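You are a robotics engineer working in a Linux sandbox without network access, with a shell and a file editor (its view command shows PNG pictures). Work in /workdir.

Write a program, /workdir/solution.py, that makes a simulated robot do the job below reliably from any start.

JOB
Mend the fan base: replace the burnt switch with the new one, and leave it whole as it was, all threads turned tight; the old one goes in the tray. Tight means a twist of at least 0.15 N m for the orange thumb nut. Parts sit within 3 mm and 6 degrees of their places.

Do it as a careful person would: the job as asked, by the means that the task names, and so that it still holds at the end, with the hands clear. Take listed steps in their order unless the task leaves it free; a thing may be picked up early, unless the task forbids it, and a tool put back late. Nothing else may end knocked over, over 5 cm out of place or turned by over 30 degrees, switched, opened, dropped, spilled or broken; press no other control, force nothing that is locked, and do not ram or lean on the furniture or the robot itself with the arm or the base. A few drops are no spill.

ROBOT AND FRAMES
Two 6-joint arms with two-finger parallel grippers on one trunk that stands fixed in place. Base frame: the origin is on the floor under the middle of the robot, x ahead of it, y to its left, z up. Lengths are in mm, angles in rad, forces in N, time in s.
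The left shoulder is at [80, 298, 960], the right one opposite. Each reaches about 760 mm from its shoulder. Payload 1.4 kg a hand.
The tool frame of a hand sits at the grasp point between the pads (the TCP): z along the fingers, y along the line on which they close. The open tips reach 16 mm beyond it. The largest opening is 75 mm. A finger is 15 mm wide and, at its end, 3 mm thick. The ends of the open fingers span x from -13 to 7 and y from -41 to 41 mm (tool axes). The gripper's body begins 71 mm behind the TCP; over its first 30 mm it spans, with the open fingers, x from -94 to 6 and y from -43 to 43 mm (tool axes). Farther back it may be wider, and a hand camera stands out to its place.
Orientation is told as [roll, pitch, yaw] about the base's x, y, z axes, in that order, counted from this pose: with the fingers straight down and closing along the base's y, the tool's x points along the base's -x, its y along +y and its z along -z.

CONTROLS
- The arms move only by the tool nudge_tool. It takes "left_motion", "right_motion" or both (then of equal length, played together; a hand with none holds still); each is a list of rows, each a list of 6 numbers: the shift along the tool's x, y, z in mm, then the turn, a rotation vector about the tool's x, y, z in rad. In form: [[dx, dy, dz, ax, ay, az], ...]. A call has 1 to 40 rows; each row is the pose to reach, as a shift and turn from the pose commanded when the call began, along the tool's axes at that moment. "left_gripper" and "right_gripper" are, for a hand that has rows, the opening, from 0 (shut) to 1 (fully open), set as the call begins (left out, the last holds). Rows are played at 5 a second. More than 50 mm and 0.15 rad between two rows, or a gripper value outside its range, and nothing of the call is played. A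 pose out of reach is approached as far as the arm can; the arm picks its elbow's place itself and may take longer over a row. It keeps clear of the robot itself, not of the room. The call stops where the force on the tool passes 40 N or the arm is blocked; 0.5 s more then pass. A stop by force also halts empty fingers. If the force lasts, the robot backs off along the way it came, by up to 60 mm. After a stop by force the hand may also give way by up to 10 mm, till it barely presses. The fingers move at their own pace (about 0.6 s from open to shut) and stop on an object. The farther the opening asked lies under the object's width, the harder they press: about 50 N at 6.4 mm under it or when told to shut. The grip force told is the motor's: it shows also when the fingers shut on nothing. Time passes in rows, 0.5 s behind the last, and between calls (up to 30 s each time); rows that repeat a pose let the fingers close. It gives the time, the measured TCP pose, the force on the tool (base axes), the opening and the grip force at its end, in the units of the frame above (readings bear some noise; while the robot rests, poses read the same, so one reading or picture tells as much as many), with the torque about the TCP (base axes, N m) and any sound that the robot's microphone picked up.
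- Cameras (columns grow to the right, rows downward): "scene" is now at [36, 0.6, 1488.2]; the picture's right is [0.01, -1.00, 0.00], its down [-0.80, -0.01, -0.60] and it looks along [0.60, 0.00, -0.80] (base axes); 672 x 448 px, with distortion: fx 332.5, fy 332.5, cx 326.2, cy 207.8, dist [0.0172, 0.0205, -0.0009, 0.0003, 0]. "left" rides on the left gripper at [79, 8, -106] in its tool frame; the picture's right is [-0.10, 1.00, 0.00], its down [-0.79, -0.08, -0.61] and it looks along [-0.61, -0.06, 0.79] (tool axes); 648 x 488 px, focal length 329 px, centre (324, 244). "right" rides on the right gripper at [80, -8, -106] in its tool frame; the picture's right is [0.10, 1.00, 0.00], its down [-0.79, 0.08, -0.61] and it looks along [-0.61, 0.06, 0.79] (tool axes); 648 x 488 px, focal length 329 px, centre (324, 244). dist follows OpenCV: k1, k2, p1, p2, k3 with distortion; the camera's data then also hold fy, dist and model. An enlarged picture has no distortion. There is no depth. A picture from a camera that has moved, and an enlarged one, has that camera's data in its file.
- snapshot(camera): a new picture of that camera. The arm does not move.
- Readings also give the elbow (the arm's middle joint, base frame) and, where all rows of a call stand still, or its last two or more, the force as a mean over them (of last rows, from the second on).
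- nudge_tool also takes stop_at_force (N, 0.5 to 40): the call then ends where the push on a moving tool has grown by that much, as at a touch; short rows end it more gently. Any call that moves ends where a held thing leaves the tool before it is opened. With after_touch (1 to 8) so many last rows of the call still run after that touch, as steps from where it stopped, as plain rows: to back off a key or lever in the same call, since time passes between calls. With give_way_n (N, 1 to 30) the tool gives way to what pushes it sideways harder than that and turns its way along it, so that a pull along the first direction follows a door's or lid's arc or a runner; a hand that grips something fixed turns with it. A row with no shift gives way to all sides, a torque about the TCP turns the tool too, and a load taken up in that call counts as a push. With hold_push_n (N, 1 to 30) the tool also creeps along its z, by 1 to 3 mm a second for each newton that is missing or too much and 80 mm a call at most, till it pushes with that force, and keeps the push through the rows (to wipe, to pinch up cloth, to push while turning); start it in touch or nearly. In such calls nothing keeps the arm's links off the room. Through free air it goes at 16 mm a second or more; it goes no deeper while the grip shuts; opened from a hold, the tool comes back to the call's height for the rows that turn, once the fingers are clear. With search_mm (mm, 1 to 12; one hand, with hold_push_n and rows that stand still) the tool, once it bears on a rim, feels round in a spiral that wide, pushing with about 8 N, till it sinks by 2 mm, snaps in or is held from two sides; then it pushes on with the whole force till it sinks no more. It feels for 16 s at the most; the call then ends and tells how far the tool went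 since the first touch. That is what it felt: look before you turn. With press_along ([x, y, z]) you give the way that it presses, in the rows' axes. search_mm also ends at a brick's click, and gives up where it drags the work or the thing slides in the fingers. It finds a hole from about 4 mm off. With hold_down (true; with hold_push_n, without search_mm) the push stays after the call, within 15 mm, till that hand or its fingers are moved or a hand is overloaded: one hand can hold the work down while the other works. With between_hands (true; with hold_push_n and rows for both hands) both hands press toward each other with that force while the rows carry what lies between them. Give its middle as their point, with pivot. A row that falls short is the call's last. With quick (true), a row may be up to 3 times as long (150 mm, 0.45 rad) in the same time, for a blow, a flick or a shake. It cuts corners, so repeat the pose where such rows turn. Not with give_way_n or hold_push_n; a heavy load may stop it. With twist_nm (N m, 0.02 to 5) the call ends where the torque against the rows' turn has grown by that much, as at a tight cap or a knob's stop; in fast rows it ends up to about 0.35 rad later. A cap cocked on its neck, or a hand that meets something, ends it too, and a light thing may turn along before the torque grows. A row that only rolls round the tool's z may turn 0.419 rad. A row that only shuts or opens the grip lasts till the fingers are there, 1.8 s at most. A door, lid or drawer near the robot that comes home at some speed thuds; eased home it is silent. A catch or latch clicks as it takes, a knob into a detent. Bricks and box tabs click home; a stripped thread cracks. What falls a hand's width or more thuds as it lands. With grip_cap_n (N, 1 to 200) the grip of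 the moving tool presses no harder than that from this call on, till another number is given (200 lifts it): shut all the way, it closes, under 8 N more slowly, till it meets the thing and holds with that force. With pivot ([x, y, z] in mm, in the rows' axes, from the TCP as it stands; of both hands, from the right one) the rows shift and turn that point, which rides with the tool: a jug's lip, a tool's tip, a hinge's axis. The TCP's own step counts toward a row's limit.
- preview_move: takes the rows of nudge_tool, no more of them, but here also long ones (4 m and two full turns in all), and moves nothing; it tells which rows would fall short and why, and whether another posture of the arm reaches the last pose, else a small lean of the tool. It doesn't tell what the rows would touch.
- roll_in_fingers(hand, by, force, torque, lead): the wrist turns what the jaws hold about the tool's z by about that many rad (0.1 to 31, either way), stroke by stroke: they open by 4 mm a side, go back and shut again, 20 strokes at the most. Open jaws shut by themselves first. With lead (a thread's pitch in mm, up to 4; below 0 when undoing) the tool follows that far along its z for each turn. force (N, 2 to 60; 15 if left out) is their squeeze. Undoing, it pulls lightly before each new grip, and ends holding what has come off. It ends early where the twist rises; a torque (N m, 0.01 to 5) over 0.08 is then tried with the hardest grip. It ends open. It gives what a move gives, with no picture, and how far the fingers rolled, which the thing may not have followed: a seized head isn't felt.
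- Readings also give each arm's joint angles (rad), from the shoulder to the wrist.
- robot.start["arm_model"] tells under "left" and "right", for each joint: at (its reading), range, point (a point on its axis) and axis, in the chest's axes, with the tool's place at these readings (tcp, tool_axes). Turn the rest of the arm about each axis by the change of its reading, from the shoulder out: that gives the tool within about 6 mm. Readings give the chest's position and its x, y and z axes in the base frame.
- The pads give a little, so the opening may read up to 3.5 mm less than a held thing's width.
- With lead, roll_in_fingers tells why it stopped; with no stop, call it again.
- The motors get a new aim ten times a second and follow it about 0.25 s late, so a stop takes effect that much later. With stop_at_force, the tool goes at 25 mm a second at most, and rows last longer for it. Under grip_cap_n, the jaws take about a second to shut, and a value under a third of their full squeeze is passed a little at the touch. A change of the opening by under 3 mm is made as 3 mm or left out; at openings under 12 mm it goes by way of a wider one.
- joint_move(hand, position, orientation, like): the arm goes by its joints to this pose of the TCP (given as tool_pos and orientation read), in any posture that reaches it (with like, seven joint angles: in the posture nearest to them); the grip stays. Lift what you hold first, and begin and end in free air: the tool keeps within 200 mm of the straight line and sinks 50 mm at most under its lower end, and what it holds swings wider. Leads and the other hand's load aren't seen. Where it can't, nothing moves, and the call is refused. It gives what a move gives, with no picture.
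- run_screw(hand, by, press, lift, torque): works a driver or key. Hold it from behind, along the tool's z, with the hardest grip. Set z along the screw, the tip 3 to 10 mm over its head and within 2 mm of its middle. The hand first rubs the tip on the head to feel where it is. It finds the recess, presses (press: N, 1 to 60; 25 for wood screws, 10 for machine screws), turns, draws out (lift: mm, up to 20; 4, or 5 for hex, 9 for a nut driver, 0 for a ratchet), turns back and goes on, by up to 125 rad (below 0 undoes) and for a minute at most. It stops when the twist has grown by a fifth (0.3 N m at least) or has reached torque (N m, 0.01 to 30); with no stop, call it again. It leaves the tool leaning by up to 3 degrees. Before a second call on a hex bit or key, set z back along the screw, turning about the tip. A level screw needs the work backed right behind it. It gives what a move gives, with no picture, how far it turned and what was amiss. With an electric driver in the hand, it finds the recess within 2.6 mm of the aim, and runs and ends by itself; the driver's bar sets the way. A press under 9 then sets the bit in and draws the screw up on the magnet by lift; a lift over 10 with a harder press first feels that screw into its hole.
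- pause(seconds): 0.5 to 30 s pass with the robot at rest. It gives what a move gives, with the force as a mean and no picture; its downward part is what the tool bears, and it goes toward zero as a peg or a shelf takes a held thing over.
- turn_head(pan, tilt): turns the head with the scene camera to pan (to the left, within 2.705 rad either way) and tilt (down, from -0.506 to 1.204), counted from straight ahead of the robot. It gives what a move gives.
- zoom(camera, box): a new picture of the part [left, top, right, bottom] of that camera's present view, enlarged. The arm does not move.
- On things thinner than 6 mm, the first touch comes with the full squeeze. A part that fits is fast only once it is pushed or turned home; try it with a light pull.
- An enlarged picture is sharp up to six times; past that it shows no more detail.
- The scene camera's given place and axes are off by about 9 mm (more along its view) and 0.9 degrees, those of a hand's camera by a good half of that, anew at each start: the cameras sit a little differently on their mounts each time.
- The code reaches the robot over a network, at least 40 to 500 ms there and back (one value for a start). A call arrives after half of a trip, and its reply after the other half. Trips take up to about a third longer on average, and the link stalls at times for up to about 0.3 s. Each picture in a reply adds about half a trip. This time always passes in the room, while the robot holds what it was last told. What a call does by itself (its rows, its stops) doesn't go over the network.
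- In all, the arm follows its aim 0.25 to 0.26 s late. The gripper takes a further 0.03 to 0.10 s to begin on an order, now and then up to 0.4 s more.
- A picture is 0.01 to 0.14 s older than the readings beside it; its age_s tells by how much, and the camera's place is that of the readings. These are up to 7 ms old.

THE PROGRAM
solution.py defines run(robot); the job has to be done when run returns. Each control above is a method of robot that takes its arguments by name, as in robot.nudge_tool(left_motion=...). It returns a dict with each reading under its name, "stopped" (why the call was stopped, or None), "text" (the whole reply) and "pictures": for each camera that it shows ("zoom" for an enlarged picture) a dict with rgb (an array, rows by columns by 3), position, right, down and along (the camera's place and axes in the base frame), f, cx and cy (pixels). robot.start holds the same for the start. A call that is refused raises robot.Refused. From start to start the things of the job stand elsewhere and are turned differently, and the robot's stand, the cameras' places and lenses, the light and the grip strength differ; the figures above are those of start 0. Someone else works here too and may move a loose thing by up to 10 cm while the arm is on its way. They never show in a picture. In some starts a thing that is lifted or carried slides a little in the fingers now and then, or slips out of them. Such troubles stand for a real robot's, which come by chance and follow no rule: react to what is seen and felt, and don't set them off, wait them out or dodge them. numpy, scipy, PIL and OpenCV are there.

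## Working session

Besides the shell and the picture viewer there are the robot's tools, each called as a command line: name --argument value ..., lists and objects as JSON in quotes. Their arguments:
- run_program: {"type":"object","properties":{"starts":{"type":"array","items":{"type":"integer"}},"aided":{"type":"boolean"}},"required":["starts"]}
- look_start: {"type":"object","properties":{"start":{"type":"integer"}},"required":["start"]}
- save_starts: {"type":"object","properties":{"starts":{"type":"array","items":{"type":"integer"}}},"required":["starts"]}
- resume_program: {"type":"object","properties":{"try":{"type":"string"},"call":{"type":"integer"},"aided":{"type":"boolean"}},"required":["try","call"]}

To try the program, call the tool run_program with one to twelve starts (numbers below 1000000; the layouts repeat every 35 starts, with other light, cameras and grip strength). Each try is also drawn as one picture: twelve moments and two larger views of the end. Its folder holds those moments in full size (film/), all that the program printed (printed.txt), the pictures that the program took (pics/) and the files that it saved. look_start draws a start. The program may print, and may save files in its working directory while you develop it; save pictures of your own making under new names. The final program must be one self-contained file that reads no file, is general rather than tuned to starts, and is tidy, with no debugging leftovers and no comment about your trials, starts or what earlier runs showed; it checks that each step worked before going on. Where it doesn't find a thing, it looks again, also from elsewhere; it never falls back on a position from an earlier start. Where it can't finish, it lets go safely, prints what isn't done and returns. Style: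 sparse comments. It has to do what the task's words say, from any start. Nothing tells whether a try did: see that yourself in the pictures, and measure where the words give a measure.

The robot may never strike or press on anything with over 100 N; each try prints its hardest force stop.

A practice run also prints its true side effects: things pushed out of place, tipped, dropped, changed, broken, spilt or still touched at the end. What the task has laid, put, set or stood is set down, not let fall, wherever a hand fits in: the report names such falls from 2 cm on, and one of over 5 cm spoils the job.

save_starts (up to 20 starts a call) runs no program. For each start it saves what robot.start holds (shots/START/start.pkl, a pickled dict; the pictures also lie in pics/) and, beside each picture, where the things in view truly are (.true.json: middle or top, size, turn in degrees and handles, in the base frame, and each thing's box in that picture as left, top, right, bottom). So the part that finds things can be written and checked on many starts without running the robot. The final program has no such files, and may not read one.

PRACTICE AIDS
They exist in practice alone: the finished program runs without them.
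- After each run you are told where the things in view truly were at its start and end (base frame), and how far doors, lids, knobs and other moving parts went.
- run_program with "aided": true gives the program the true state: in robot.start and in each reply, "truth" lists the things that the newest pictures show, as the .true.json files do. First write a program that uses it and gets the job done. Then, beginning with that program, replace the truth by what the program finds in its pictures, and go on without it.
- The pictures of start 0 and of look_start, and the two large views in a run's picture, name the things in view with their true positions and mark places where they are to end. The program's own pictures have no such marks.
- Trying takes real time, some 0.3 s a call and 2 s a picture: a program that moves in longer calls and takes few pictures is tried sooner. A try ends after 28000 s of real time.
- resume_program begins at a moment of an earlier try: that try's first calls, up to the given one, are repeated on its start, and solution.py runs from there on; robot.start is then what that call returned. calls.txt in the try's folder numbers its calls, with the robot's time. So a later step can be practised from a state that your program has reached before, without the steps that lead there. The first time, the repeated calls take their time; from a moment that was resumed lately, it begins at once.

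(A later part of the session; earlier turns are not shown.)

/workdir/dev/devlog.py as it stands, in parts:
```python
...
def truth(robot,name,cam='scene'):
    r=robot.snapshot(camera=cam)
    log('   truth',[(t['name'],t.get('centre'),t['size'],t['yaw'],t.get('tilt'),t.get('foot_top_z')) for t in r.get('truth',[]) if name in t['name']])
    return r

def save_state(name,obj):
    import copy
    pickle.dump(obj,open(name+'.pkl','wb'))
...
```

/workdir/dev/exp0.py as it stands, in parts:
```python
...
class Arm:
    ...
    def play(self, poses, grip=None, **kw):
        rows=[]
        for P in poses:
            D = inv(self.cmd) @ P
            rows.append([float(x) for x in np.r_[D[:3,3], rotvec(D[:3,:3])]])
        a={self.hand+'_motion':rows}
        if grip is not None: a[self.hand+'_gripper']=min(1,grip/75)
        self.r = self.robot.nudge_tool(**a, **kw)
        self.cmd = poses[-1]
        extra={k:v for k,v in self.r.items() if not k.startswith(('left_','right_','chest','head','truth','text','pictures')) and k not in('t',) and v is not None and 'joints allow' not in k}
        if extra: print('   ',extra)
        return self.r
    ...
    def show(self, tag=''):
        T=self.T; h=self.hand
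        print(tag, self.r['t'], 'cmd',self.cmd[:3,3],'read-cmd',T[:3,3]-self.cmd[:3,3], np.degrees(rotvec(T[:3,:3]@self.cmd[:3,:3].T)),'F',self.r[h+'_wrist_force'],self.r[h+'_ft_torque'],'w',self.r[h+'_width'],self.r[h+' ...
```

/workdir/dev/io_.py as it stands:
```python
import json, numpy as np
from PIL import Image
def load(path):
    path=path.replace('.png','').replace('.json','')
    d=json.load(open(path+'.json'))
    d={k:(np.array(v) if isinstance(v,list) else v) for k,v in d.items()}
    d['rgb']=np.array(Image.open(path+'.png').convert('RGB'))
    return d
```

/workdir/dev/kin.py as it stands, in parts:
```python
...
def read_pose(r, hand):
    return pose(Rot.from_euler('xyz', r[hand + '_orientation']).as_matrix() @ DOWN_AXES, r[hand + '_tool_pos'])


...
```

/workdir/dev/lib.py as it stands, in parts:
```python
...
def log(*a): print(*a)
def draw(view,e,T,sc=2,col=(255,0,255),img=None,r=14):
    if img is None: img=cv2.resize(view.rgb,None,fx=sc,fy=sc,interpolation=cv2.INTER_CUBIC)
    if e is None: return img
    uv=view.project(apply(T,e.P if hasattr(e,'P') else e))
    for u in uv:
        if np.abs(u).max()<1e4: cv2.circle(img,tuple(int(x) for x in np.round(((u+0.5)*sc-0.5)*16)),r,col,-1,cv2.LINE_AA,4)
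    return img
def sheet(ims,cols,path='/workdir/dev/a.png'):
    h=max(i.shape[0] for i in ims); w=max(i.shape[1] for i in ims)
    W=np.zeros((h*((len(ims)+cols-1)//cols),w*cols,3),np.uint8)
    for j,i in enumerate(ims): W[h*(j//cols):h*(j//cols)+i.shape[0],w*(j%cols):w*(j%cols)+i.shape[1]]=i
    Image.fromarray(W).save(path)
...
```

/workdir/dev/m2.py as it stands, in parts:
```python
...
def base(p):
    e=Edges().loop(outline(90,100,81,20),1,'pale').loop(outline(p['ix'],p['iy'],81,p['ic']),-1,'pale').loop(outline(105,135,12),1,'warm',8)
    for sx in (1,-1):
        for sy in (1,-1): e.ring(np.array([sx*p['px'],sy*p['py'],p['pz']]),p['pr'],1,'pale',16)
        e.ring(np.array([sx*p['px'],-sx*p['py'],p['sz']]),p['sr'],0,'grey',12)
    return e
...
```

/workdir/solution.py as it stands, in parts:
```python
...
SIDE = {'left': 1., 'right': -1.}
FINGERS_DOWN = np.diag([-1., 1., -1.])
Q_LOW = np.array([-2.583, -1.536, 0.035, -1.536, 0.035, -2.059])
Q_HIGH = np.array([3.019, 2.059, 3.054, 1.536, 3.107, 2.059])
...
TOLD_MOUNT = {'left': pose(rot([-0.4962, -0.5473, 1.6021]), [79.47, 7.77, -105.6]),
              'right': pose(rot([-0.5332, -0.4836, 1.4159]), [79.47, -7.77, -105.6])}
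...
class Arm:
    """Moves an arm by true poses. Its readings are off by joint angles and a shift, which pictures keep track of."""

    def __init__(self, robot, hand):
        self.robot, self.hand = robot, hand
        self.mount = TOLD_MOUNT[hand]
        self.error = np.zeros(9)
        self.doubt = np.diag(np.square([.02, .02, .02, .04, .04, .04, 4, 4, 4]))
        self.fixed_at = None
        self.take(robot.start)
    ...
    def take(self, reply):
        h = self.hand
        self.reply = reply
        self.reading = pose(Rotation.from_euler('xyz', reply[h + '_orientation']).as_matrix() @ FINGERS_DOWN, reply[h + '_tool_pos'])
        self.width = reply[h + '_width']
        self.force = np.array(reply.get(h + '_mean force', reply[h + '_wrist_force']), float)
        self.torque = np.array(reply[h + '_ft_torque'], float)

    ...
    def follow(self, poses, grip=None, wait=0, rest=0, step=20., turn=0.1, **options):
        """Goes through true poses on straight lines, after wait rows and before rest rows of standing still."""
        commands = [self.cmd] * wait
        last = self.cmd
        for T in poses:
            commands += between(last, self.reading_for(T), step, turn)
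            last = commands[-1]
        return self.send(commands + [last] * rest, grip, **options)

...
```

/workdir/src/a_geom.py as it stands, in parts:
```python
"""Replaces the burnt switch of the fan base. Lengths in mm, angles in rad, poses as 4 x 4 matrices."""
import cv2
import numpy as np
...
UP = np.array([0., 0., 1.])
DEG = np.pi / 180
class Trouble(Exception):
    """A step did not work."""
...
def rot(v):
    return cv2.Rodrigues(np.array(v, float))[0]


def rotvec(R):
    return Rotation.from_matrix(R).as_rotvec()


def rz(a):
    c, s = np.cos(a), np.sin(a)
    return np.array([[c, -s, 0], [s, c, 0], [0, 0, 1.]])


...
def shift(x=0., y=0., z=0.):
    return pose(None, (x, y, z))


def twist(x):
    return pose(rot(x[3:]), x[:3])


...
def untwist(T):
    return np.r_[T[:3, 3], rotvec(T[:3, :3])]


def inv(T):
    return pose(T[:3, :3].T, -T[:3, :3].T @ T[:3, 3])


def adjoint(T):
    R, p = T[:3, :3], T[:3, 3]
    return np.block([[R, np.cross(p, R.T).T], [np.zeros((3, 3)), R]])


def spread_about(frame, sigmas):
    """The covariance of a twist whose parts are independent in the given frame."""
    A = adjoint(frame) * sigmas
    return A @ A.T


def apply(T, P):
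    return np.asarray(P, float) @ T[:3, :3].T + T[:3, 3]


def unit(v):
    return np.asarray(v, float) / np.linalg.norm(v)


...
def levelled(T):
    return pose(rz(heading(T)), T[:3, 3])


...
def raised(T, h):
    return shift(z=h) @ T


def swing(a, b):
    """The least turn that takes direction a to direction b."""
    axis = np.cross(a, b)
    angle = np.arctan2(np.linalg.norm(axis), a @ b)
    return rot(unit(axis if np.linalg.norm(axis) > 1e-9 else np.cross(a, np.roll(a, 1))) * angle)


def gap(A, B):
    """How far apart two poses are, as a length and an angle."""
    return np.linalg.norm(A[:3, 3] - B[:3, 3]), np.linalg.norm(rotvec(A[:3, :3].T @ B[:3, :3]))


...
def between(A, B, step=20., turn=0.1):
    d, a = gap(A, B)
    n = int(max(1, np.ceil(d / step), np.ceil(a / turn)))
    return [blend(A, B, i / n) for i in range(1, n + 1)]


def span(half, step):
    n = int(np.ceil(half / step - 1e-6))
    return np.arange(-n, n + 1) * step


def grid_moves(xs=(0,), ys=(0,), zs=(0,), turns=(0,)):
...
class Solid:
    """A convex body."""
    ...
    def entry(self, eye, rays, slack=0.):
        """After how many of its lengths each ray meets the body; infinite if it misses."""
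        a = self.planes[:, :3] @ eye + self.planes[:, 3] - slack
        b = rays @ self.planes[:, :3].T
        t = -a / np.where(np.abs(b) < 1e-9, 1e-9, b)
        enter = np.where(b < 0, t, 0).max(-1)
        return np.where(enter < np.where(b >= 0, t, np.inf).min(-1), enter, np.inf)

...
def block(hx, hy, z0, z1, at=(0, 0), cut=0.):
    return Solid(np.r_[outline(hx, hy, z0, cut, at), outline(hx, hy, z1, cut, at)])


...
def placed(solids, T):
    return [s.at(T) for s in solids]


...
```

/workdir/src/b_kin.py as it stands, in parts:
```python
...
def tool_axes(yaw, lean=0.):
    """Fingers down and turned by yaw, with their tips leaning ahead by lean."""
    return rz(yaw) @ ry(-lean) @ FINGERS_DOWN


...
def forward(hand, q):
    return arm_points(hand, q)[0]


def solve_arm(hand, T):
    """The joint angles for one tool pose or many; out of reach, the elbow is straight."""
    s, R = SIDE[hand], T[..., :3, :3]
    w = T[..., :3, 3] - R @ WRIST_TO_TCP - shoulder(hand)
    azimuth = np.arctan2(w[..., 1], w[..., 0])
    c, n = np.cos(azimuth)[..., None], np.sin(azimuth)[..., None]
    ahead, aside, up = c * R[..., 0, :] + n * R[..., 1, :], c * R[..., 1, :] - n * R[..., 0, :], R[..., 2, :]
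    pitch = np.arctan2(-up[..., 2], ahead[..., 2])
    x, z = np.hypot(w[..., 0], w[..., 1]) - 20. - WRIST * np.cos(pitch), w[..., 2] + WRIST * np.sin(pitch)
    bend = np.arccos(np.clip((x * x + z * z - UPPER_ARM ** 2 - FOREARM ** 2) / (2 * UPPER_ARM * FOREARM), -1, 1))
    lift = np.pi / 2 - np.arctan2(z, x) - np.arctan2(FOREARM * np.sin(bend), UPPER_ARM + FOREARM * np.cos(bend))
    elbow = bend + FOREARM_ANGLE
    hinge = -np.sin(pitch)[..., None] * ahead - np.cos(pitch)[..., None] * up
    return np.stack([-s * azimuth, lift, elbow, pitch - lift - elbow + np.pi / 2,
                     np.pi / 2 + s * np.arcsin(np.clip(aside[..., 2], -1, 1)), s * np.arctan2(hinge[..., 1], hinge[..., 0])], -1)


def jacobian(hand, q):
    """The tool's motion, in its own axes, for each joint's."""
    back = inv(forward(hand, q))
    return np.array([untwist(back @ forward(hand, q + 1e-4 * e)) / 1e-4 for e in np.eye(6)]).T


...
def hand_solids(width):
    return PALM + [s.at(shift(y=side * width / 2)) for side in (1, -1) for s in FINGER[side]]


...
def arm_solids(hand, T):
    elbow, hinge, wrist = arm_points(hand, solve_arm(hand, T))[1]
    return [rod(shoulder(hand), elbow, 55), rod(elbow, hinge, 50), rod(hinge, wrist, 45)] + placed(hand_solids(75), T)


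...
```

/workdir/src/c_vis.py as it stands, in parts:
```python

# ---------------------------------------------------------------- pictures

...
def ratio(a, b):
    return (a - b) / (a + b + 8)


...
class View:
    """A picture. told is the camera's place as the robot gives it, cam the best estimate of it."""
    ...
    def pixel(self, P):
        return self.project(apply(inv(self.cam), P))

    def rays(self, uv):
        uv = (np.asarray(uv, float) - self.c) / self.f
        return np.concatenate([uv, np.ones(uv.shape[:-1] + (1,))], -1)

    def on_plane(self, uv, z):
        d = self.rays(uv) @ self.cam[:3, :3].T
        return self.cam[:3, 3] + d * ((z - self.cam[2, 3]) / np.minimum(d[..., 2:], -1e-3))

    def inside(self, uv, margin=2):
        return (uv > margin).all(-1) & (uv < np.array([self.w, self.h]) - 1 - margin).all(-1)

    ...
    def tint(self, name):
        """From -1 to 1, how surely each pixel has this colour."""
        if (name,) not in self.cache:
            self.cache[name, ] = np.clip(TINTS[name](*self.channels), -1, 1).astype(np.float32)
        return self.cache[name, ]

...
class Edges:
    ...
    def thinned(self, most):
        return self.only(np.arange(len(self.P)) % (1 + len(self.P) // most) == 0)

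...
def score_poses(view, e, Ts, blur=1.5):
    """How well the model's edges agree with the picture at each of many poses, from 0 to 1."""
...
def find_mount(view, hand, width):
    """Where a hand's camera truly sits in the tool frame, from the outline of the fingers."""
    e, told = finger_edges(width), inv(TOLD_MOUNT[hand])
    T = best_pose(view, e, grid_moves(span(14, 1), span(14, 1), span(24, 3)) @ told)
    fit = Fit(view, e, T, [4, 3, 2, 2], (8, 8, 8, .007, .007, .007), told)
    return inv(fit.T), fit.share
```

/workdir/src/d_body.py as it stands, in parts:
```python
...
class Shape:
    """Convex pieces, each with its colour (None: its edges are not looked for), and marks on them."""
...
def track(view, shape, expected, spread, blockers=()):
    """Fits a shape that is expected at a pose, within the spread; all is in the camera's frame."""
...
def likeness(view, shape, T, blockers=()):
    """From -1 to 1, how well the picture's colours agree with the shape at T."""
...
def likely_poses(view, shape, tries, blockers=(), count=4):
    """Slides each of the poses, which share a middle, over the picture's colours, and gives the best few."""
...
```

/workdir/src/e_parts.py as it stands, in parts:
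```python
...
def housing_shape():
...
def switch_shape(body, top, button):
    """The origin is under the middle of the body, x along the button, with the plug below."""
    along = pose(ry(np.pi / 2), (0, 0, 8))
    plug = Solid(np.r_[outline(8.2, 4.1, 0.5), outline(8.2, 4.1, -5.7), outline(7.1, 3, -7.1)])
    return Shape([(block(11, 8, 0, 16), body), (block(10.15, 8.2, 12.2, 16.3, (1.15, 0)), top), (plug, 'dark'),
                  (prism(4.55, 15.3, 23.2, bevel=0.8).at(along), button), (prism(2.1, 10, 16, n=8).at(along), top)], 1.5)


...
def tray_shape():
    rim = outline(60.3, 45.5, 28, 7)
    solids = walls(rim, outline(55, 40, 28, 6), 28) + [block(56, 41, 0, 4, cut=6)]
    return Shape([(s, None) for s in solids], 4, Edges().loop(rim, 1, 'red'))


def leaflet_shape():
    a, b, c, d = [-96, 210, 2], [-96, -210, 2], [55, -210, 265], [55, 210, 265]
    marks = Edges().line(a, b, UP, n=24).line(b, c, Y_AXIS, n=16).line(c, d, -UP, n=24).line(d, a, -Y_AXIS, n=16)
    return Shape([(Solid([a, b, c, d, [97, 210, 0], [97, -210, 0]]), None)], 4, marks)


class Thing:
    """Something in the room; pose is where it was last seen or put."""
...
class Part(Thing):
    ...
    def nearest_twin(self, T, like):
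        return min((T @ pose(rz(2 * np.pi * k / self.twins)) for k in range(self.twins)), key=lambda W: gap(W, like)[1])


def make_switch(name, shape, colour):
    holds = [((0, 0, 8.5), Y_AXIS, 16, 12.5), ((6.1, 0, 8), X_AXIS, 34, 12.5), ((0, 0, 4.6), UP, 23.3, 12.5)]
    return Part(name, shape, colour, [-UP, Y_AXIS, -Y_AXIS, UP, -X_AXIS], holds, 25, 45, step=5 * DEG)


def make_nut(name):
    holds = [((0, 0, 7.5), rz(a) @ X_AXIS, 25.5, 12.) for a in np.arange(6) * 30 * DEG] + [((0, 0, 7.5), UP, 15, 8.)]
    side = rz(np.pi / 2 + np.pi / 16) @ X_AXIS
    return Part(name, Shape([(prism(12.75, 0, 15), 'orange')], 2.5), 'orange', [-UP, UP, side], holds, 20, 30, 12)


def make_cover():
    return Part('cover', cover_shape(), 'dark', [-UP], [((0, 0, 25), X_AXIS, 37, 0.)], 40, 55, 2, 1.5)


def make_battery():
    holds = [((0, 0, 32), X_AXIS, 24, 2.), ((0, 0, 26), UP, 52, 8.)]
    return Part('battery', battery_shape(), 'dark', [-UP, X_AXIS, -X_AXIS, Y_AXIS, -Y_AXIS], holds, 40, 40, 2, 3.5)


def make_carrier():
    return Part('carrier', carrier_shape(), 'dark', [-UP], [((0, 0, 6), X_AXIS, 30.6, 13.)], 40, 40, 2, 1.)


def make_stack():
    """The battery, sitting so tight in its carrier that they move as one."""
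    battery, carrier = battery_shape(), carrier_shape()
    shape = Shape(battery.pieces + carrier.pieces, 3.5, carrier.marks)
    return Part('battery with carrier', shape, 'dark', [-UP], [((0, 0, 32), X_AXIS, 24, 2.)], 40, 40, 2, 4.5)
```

```bash
cd /workdir && cat > src/f_arm.py <<'E'


# ---------------------------------------------------------------- one arm

STIFFNESS = 2.2


class Arm:
    """Moves an arm by true poses. Its readings are off by joint angles and a shift, which pictures keep track of."""

    def __init__(self, robot, hand):
        self.robot, self.hand = robot, hand
        self.mount = TOLD_MOUNT[hand]
        self.error = np.zeros(9)
        self.doubt = np.diag(np.square([.02, .02, .02, .04, .04, .04, 7, 7, 8]))
        self.fixed_at = None
        self.trim = np.zeros(6)
        self.heard = ''
        self.resting = False
        self.take(robot.start)
        self.cmd = self.reading

    def take(self, reply):
        h = self.hand
        self.reply = reply  # DEV
        self.reading = pose(Rotation.from_euler('xyz', reply[h + '_orientation']).as_matrix() @ FINGERS_DOWN, reply[h + '_tool_pos'])
        self.width = reply[h + '_width']
        self.force = np.array(reply.get(h + '_mean force', reply[h + '_wrist_force']), float)
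        self.torque = np.array(reply[h + '_ft_torque'], float)
        self.heard += reply.get('heard') or ''

    def true_of(self, reading):
        return shift(*self.error[6:]) @ forward(self.hand, solve_arm(self.hand, reading) + self.error[:6])

    def joints_for(self, T):
        return solve_arm(self.hand, shift(*-self.error[6:]) @ T) - self.error[:6]

    def pose_at(self, q):
        return shift(*self.error[6:]) @ forward(self.hand, q + self.error[:6])

    def reading_for(self, T):
        return forward(self.hand, self.joints_for(T))

    @property
    def pose(self):
        return self.true_of(self.reading)

    def spare(self, T):
        """The least travel that any joint has left at a pose; negative out of reach."""
        q = self.joints_for(T)
        return np.minimum(q - Q_LOW, Q_HIGH - q).min(-1)

    def rows(self, commands):
        return {self.hand + '_motion': [untwist(inv(self.cmd) @ P).tolist() for P in commands]}

    def send(self, commands, grip=None, **options):
        if grip is not None:
            options[self.hand + '_gripper'] = float(np.clip(grip / 75, 0, 1))
        self.resting = False
        for i in range(0, len(commands), 40):
            part = commands[i:i + 40]
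            reply = self.robot.nudge_tool(**self.rows(part), **options)
            self.take(reply)
            short = any(key.startswith(self.hand) and 'out of reach' in key for key in reply)
            self.cmd = part[-1]
            trace('send', self, len(part), grip, options)  # DEV
            if reply['stopped'] or short:
                self.cmd, self.trim = self.reading, np.zeros(6)
                raise Trouble(f"the {self.hand} arm: {reply['stopped'] or 'out of reach'}")

    def follow(self, poses, grip=None, wait=0, rest=0, step=25., turn=0.12, **options):
        """Goes through true poses on straight lines, after wait rows and before rest rows of standing still."""
        commands, last = [self.cmd] * wait, self.cmd
        for T in poses:
            R = self.reading_for(T)
            commands += between(last, pose(rot(self.trim[3:]) @ R[:3, :3], R[:3, 3] + self.trim[:3]), step, turn)
            last = commands[-1]
        self.send(commands + [last] * rest, grip, **options)

    def accepts(self, poses):
        """Whether the robot would get to the last of the poses by way of the others."""
        try:
            reply = self.robot.preview_move(**self.rows([self.reading_for(T) for T in poses]))
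        except self.robot.Refused:
            return True
        short = reply.get(self.hand + ' hand would fall short', '').split('(')[0]
        trace('preview', self, reply)  # DEV
        return str(len(poses)) not in short.replace(',', ' ').split()

    def shut(self, force):
        self.send([self.cmd] * 2, 0, grip_cap_n=force)

    def open(self, width):
        self.send([self.cmd] * 2, width)

    def miss(self, T):
        now = self.pose
        return np.r_[T[:3, 3] - now[:3, 3], rotvec(T[:3, :3] @ now[:3, :3].T)]

    def settle(self, T, near=0.7, tries=4):
        """Goes to a pose and trims the command until the readings agree with it."""
        self.follow([T], rest=1)
        for _ in range(tries):
            miss = self.miss(T)
            if np.linalg.norm(miss[:3]) < near and np.linalg.norm(miss[3:]) < near * 1.2 * DEG:
                break
            self.trim = np.clip(self.trim + 0.8 * miss, *np.outer([-1, 1], [12, 12, 12, .06, .06, .06]))
            self.follow([T])

    def sink(self, T, depth, push, step=2., steer=0.5):
        """Goes down from T in steps until the upward force reaches push; gives the pose then aimed at."""
        for down in np.arange(step, depth + step, step):
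            self.follow([raised(T, -down)])
            if self.force[2] > push:
                break
            self.trim[:2] += steer * self.miss(T)[:2]
        return raised(T, -down)

    def relax(self, bears=0.):
        """Moves the command up or down until about that upward force is left."""
        self.send([raised(self.cmd, np.clip((self.force[2] - bears) / STIFFNESS, -15, 15))])

    def picture(self, box=None):
        if box is None:
            view = View(self.robot.snapshot(camera=self.hand)['pictures'][self.hand])
        else:
            view = View(self.robot.zoom(camera=self.hand, box=box)['pictures']['zoom'])
        self.reading = view.reading = view.told @ inv(TOLD_MOUNT[self.hand])
        view.cam = self.pose @ self.mount
        view.hand = placed(hand_solids(self.width), inv(self.mount))
        return view

    def close_up(self, P, margin):
        """An enlarged picture of some points in the room."""
        frame = copy.copy(self.frame)
        frame.cam = self.pose @ self.mount
        return self.picture(frame.box(P, margin))

    def calibrate(self, view):
        self.frame = view
        for _ in range(3):
            mount, share = find_mount(view, self.hand, self.width)
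            trace('mount', self, mount, share)  # DEV
            if share > 0.5:
                self.mount = mount
                return True
            view = self.picture()
        return False

    def sight(self, view, shape, place, blockers, loose=np.zeros((6, 6)), good=lambda fit: fit.count > 40 and fit.share > 0.4):
        """Corrects the arm's error by a thing in the view, whose place is known but for the covariance loose.

        Gives where the thing then is, or None if it is not seen."""
        doubt = self.doubt.copy()
        if self.fixed_at is not None:
            d, a = gap(self.fixed_at, view.reading)
            doubt += np.diag(np.square([.003] * 6 + [0.7] * 3)) * (0.2 + min(d / 100 + a, 3.))
        tool = self.true_of(view.reading)
        q = solve_arm(self.hand, view.reading) + self.error[:6]
        J = -adjoint(inv(place) @ tool) @ np.c_[jacobian(self.hand, q), np.r_[tool[:3, :3].T, np.zeros((3, 3))]]
        own, back = J @ doubt @ J.T, inv(tool @ self.mount)
        fit = track(view, shape, back @ place, own + loose, placed(blockers, back))
        trace('sight', self, view, fit, back @ place, shape)  # DEV
        if not good(fit):
            return None
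        place = place @ twist(loose @ np.linalg.solve(own + loose, untwist(inv(back @ place) @ fit.T)))
        for _ in range(3):
            seen = self.true_of(view.reading) @ self.mount @ fit.T
            self.error += doubt @ J.T @ np.linalg.solve(own, untwist(inv(place) @ seen))
        noise = np.linalg.inv(fit.info + 1e-9 * np.eye(6)) + loose + 1e-3 * own
        self.doubt = np.linalg.inv(np.linalg.inv(doubt) + J.T @ np.linalg.solve(noise, J))
        self.fixed_at = view.reading
        view.cam = self.true_of(view.reading) @ self.mount
        return place
E
sed -i 's/^import cv2$/import copy\n\nimport cv2/' src/a_geom.py
cat > src/g_room.py <<'E'


# ---------------------------------------------------------------- what is where

CELL = 4.
MAP_X, MAP_Y = np.arange(60, 860, CELL), np.arange(-820, 820, CELL)


def cells(P):
    """The map's cells under some points."""
    i, j = np.round((P[..., 0] - MAP_X[0]) / CELL).astype(int), np.round((P[..., 1] - MAP_Y[0]) / CELL).astype(int)
    return np.clip(i, 0, len(MAP_X) - 1), np.clip(j, 0, len(MAP_Y) - 1)


def footprint(solids):
    mask = np.zeros((len(MAP_X), len(MAP_Y)), np.uint8)
    for s in solids:
        cv2.fillConvexPoly(mask, cv2.convexHull(np.column_stack(cells(s.corners)[::-1]).astype(np.int32)), 1)
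    return mask > 0


def blobs(mask, least=4):
    """The middles and areas of a mask's patches, the largest first."""
    _, _, stats, middles = cv2.connectedComponentsWithStats(mask.astype(np.uint8))
    return sorted([(m, s[4]) for m, s in zip(middles[1:], stats[1:]) if s[4] >= least], key=lambda b: -b[1])


class Room:
    """Keeps track of the things, by the head's camera and the hands'."""

    def __init__(self, robot):
        self.robot = robot
        self.arms = [Arm(robot, hand) for hand in SIDE]
        self.head = np.eye(4)
        self.frame = None
        self.table = 0.
        self.bare = self.top = np.zeros((len(MAP_X), len(MAP_Y)), bool)
        self.base, self.tray = Thing('fan base', housing_shape()), Thing('tray', tray_shape())
        self.leaflet = Thing('leaflet', leaflet_shape())
        self.clutter = []
        self.nuts = [make_nut('near thumb nut'), make_nut('far thumb nut')]
        self.cover, self.battery, self.carrier, self.stack = make_cover(), make_battery(), make_carrier(), make_stack()
        self.core = [self.stack]
        self.burnt = make_switch('burnt switch', switch_shape('dark', 'dark', 'dark'), 'dark')
        self.new = make_switch('new switch', switch_shape('blue', 'grey', 'red'), 'blue')
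        self.new.seated, self.new.lost = False, True

    @property
    def parts(self):
        return self.nuts + [self.cover] + self.core + [self.burnt, self.new]

    def standing(self, but=()):
        """The things whose places are known and that no hand holds."""
        loose = [p for p in self.parts if p.arm is None and not p.lost]
        return [t for t in [self.base, self.tray, self.leaflet] + self.clutter + loose if t not in but]

    def solids(self, but=()):
        return [s for thing in self.standing(but) for s in thing.solids]

    def blockers(self, thing=None):
        """What may hide a thing."""
        held = [s for p in self.parts if p.arm and p is not thing for s in placed(p.shape.solids, p.arm.pose @ p.in_hand)]
        return self.solids([thing]) + held

    def robot_solids(self):
        return TRUNK[:1] + TRUNK[2:] + [s for arm in self.arms for s in arm_solids(arm.hand, arm.pose)]

    def support(self, eye, ray, height, solids):
        """The first point on a ray that is no higher than height over the table or anything on it."""
        reach = min([s.entry(eye, ray[None], height)[0] for s in solids] + [(self.table + height - eye[2]) / min(ray[2], -1e-3)])
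        return eye + reach * ray

    # ------------------------------------------------------------ the head's camera

    def scene(self, around=None, margin=20):
        if around is None:
            view = self.frame = View(self.robot.snapshot(camera='scene')['pictures']['scene'])
        else:
            view = View(self.robot.zoom(camera='scene', box=self.frame.box(around, margin))['pictures']['zoom'])
        view.cam = view.told @ self.head
        return view

    def face(self, point):
        eye = self.frame.cam[:3, 3]
        down = np.arctan2(eye[2] - point[2], np.hypot(*point[:2]) - np.hypot(*eye[:2]))
        self.robot.turn_head(pan=float(np.arctan2(point[1], point[0])), tilt=float(np.clip(down - 0.1, 0.5, 1.1)))
        return self.scene()

    def set_base(self, T):
        self.base.pose, self.table = T, T[2, 3]
        for nut, (x, y) in zip(self.nuts, STUDS):
            nut.home = T @ shift(x, y, 80)
        self.cover.home = T @ shift(z=80)
        self.battery.home = self.carrier.home = self.stack.home = T @ shift(z=63)
        self.burnt.home = self.new.home = T @ SOCKET
        for part in self.parts:
            if part.seated:
                part.pose = part.home

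    def base_in(self, view, sigmas):
        """The base's fit in a picture of the head's camera, which may be off by the sigmas."""
        T, back = inv(view.cam) @ self.base.pose, inv(view.cam)
        spread = spread_about(inv(T), sigmas) + np.diag(np.square([2, 2, 2, 1e-3, 1e-3, sigmas[3]]))
        return track(view, self.base.shape, T, spread, placed(self.blockers(self.base) + self.robot_solids(), back))

    def spot_base(self, view):
        """Looks for the base by its two thumb nuts."""
        best = (60, None)
        orange = [uv for uv, _ in blobs(view.tint('orange') > 0, 12)[:6]]
        across = np.subtract(STUDS[1], STUDS[0])
        for first, second in itertools.permutations(orange, 2):
            eye = view.cam[:3, 3]
            a, b = view.on_plane([first, second], eye[2] - 1) - eye
            depth = np.linalg.norm(across) / np.linalg.norm(b - a)
            yaw = np.arctan2(*(b - a)[1::-1]) - np.arctan2(across[1], across[0])
            T = pose(rz(yaw), eye + depth * (a + b) / 2 - 88 * UP)
            if 400 < depth < 900 and T[:2, 0] @ T[:2, 3] > 0:
                self.set_base(T)
                fit = self.base_in(view, [3, 3, 12, .012, .012, .012])
                if fit.share > 0.45 and fit.count > best[0]:
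                    best = (fit.count, levelled(view.cam @ fit.T))
        if best[1] is not None:
            self.set_base(best[1])
        return best[1] is not None

    def find_base(self):
        for pan in (None, 0., 0.6, -0.6, 1.2, -1.2):
            if pan is not None:
                self.robot.turn_head(pan=pan, tilt=0.9)
            if not self.spot_base(self.scene()) or not self.spot_base(self.face(self.base.pose[:3, 3])):
                continue
            view = self.scene(apply(self.base.pose, self.base.shape.corners))
            fit = self.base_in(view, [4, 4, 8, .012, .012, .012])
            if fit.share > 0.45:
                view.cam = pose(swing((view.cam @ fit.T)[:3, 2], UP) @ view.cam[:3, :3], view.cam[:3, 3])
                self.head = inv(view.told) @ view.cam
                self.set_base(levelled(view.cam @ fit.T))
                return
        raise Trouble('the fan base is not to be seen')

    def search_table(self, view, thing, tries, blur):
        """Finds a thing that stands upright near one of the poses, by its marks."""
        back, others = inv(view.cam), placed(self.solids([thing]) + self.robot_solids(), inv(view.cam))
        scores = score_poses(view, thing.shape.marks.thinned(60), back @ tries, blur)
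        best = (0.5, None)
        for _ in range(4):
            T = tries[scores.argmax()]
            fit = track(view, thing.shape, back @ T, np.diag(np.square([5, 5, 1.5, .004, .004, .04])), others)
            if fit.count > 20 and fit.share > best[0]:
                best = (fit.share, levelled(view.cam @ fit.T))
            scores[np.linalg.norm(tries[:, :2, 3] - T[:2, 3], axis=1) < 15] = 0
        trace('search', thing, *best)  # DEV
        if best[1] is not None:
            thing.pose = best[1]
        return best[1] is not None

    def find_tray(self, view):
        for uv, _ in blobs(view.tint('red') > 0, 100)[:3]:
            at = view.on_plane(uv, self.table + 15) - 15 * UP
            tries = shift(*at) @ grid_moves(span(48, 4), span(48, 4), turns=np.arange(0, np.pi, 5 * DEG))
            if np.linalg.norm(at[:2]) < 900 and self.search_table(view, self.tray, tries, 1.5):
                return True
        return False

    def find_leaflet(self, view):
        tries = self.base.pose @ grid_moves(np.arange(180, 420, 7), span(240, 7), turns=span(0.45, 0.03))
        if not self.search_table(view, self.leaflet, tries, 1.5):
            self.leaflet.pose = None
            self.clutter.append(Thing('unseen leaflet', Shape([(block(60, 350, 0, 265, (230, 0)), None)], 9), self.base.pose))

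    def map_table(self, view):
        """Marks where the bare table is seen, and takes other patches on it for low obstacles."""
        P = np.dstack(np.meshgrid(MAP_X, MAP_Y, [self.table], indexing='ij')).reshape(len(MAP_X), -1, 3)
        uv = view.pixel(P).astype(np.float32)
        hidden = view.mask(self.solids([self.new]) + self.robot_solids(), 2).astype(np.uint8)
        seen = view.inside(uv) & (cv2.remap(hidden, uv, None, cv2.INTER_NEAREST) == 0)
        r, g, b = (cv2.remap(np.ascontiguousarray(c), uv, None, cv2.INTER_LINEAR) for c in view.channels)
        around = seen & (np.linalg.norm(P - self.base.pose[:3, 3], axis=2) < 260)
        warm, green, light = (x - np.median(x[around]) for x in (ratio(r, b), ratio(g, r), np.log(g + 5)))
        bare = seen & (np.abs(warm) < 0.07) & (np.abs(green) < 0.05) & (np.abs(light) < 0.65)
        patches, n = ndimage.label(ndimage.binary_opening(bare, iterations=2))
        bare = np.isin(patches, [k for k in range(1, n + 1) if (around & (patches == k)).sum() > 50])
        self.top = footprint([Solid(np.r_[P[bare], P[bare] + UP], np.eye(4))])
        holes, n = ndimage.label(ndimage.binary_fill_holes(bare) & ~bare)
        self.bare = bare | np.isin(holes, [k for k in range(1, n + 1) if (holes == k).sum() * CELL ** 2 < 2200])
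        wood = ndimage.binary_opening(seen & (warm > 0.14) & (light > -0.8) & (green < 0) & ndimage.binary_dilation(self.top, iterations=2))
        patches, n = ndimage.label(wood)
        for k in range(1, n + 1):
            if 400 < (patches == k).sum() * CELL ** 2 < 12000:
                low = P[patches == k]
                high = view.on_plane(view.pixel(low), self.table + 6)
                corners = cv2.boxPoints(cv2.minAreaRect(high[:, :2].astype(np.float32)))
                solid = Solid([(x, y, self.table + z) for x, y in corners for z in (0, 11.5)])
                self.clutter.append(Thing('block', Shape([(solid, None)], 9), np.eye(4)))

    def survey(self):
        self.find_base()
        view = self.scene()
        self.find_leaflet(view)
        self.find_tray(view)
        self.map_table(view)

    # ------------------------------------------------------------ loose parts

    def hints(self, view, part):
        """Points where a part may lie, by patches of its colour that nothing known accounts for."""
        others = self.solids([part])
        alike = [s for t in self.standing([part]) for s, c in zip(t.solids, t.shape.colours) if c == part.colour or t is self.leaflet]
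        robot = self.robot_solids() if not view.hand else TRUNK[:1] + placed(view.hand, view.cam)
        mask = (view.tint(part.colour) > 0) & ~view.mask(alike + robot, 1 if part.colour != 'dark' else 3)
        uv = np.dstack(np.meshgrid(np.arange(view.w), np.arange(view.h)))
        mask &= (self.top | footprint(others))[cells(view.on_plane(uv, self.table + 10))] | view.mask(self.base.solids)
        if part.colour == 'dark':
            mask = ndimage.binary_opening(mask, iterations=1 if part.small else 2)
        found = []
        for middle, area in blobs(mask)[:40]:
            at = self.support(view.cam[:3, 3], view.cam[:3, :3] @ view.rays(middle), 8 if part.small else 15, others)
            size = area * (apply(inv(view.cam), at)[2] / view.f / part.shape.radius) ** 2
            if 0.08 < size < 6:
                away = 0 if part.pose is None else np.linalg.norm((at - part.middle)[:2])
                found.append((abs(np.log(size / 1.3)) + away / 100, at))
        return [at for _, at in sorted(found, key=lambda pair: pair[0])]

    def recognise(self, view, part, at):
        """The pose of a part that lies about at a point, whichever way up; None if it is not there."""
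        back = inv(view.cam)
        others = placed(self.solids([part]) + ([] if view.hand else self.robot_solids()), back)
        tries = []
        for rest in part.rests:
            alike = part.twins if abs(rest[2, 2]) > 0.99 else 1
            for yaw in np.arange(0, 2 * np.pi / alike - 1e-3, (15 if part.small else 10) * DEG):
                R = rz(yaw) @ rest[:3, :3]
                tries.append(back @ pose(R, at - R @ part.shape.middle))
        ray = unit(apply(back, at))
        best = (0, None, 0, 0)
        for T in likely_poses(view, part.shape, tries, others):
            frame = inv(T) @ pose(swing(UP, ray), apply(T, part.shape.middle))
            spread = spread_about(frame, [1.5, 1.5, 5, .15, .15, .12] if part.small else [5, 5, 20, .12, .12, .08])
            fit = track(view, part.shape, T, spread, others)
            like = likeness(view, part.shape, fit.T, others)
            score = like + 0.7 * fit.share
            if fit.count > 20 and like > (0.25 if part.colour == 'dark' else 0.45) and fit.share > 0.3 and score > best[0]:
                best = (score, view.cam @ fit.T, like, fit.share)
        trace('recognise', part, view, *best)  # DEV
        if best[1] is None or part.pose is None:
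            return best[1]
        return part.nearest_twin(best[1], part.pose)

    def lying(self, part, T, within=10 * DEG, slack=9.):
        """The pose at rest on the table that is close to T, if there is one."""
        middle = apply(T, part.shape.middle)
        for rest in part.rests:
            own = -rest[2, :3]
            if part.twins > 2 and abs(own[2]) < 0.5:
                own = -unit(T[2, :3] * [1, 1, 1e-6])
            down, height = T[:3, :3] @ own, apply(rest, part.shape.middle)[2]
            if -down[2] > np.cos(within) and abs(middle[2] - self.table - height) < slack:
                R = swing(down, -UP) @ T[:3, :3]
                return pose(R, np.r_[middle[:2], self.table + height] - R @ part.shape.middle)
        return None
E
sed -i 's/^import copy$/import copy\nimport itertools/' src/a_geom.py
cat > dev/t7.py <<'E'
exec(open('/workdir/dev/lib.py').read())
import time
def trace(kind,*a):
    if kind=='search': print('  search',a[0].name,round(a[1],2),end=';')
    if kind=='recognise': print('  rec',a[0].name,np.round(a[2],2),np.round(a[4:],2),end=';')
class PicRobot:
    def __init__(s,start,pic): s.start,s.pic=start,pic
    def turn_head(s,**k): pass
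    def snapshot(s,camera): return {'pictures':{camera:s.pic}}
    def zoom(s,camera,box):
        v=View(s.pic); k=v.w/(box[2]-box[0])
        M=np.array([[k,0,-k*box[0]+(k-1)/2],[0,k,-k*box[1]+(k-1)/2]])
        p=dict(s.pic,rgb=cv2.warpAffine(v.rgb,M,(v.w,v.h),flags=cv2.INTER_CUBIC),f=v.f*k,cx=(v.c[0]+.5-box[0])*k,cy=(v.c[1]+.5-box[1])*k,dist=None)
        return {'pictures':{'zoom':p}}
ims=[]
for d in sorted(glob.glob('runs/013_start*')):
    k=int(d.split('start')[1]); tr={t['name']:t for t in json.load(open(d+'/truth.json'))}
    t0=time.time(); R=Room(PicRobot(pickle.load(open(f'shots/{k}/start.pkl','rb')),load(sorted(glob.glob(d+'/pics/*_scene.png'))[-1]))); t1=time.time()
    for A in R.arms: A.reading=pose(tool_axes(SIDE[A.hand]*45*DEG),[240,SIDE[A.hand]*480,1050])
    R.survey(); v=R.scene(); t2=time.time()
    c=tr['black base cover']; F=pose(rz((c['yaw']+90)*DEG),c['centre'][:2]+[740]); E=F@inv(R.base.pose)
    for at in R.hints(v,R.new)[:3]:
        T=R.recognise(R.scene([at],30),R.new,at)
        if T is not None: R.new.pose=T; R.new.lost=False; break
    print('\n',k,'base',untwist(inv(F)@R.base.pose),[(t.name,(apply(E,t.middle)-tr[t.name]['centre']).round(0)) for t in (R.tray,R.leaflet,R.new) if t.pose is not None and t.name in tr],[apply(E,t.middle).round(0) for t in R.clutter],tr.get('switch block',{}).get('centre'),np.round([t1-t0,t2-t1,time.time()-t2],1))
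    im=v.rgb.copy(); P=np.dstack(np.meshgrid(MAP_X,MAP_Y,[R.table],indexing='ij')).reshape(len(MAP_X),-1,3)
    edge=R.bare&~ndimage.binary_erosion(R.bare); draw(v,P[edge],inv(v.cam),1,(0,255,0),im,8)
    for t in [R.tray,R.leaflet,R.new]+R.clutter:
        if t.pose is not None: draw(v,t.shape.corners,inv(v.cam)@t.pose,1,(255,0,255),im,10 if t is R.new else 30)
    ims.append(im[20:380,60:610])
sheet([cv2.resize(i,None,fx=.85,fy=.85,interpolation=cv2.INTER_AREA) for i in ims],4)
E
python3 dev/t7.py
```

```text
  search leaflet 0.9;  search tray 0.81;  rec new switch 0.99 [0.59 0.57];
 0 base [-18.23  18.55  10.82   0.     0.     0.  ] [('tray', array([-3.,  3., -1.])), ('new switch', array([ 2.,  3., -6.]))] [array([421., -88., 746.])] [420.0, -90.0, 745.0] [1.2 1.3 0.5]Traceback (most recent call last):
  File "/workdir/dev/t7.py", line 20, in <module>
    R.survey(); v=R.scene(); t2=time.time()
    ~~~~~~~~^^
  File "/workdir/src/g_room.py", line 197, in survey
    self.find_base()
    ~~~~~~~~~~~~~~^^
  File "/workdir/src/g_room.py", line 139, in find_base
    raise Trouble('the fan base is not to be seen')
Trouble: the fan base is not to be seen
```

```bash
cd /workdir; ls; ls src dev; wc -l src/*.py dev/*.py
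```

```text
dev
pics
runs
shots
solution.py
src
start0
dev:
a.png
b.png
ba.py
devlog.py
exp0.py
exp1.py
fingerpar.pkl
io_.py
kin.py
lib.py
m1.pkl
m1.py
m2.pkl
m2.py
m3.pkl
m3.py
m4.py
m5.py
m6.py
m7.py
main.py
mk.sh
models.py
mont.py
scenes0.png
scenes1.png
scenes2.png
summ.py
t1.py
t2.py
t3.py
t4.py
t5.py
t6.py
t7.py
vis.py

src:
a_geom.py
b_kin.py
c_vis.py
d_body.py
e_parts.py
f_arm.py
g_room.py
   233 src/a_geom.py
    98 src/b_kin.py
   257 src/c_vis.py
   122 src/d_body.py
   150 src/e_parts.py
   174 src/f_arm.py
   260 src/g_room.py
    59 dev/ba.py
    31 dev/devlog.py
    31 dev/exp0.py
    36 dev/exp1.py
     8 dev/io_.py
   100 dev/kin.py
   109 dev/lib.py
    15 dev/m1.py
    31 dev/m2.py
    54 dev/m3.py
    23 dev/m4.py
    29 dev/m5.py
    22 dev/m6.py
     8 dev/m7.py
    25 dev/main.py
    21 dev/models.py
    12 dev/mont.py
    18 dev/summ.py
    11 dev/t1.py
    23 dev/t2.py
    29 dev/t3.py
    37 dev/t4.py
    21 dev/t5.py
    28 dev/t6.py
    31 dev/t7.py
   209 dev/vis.py
  2315 total
```

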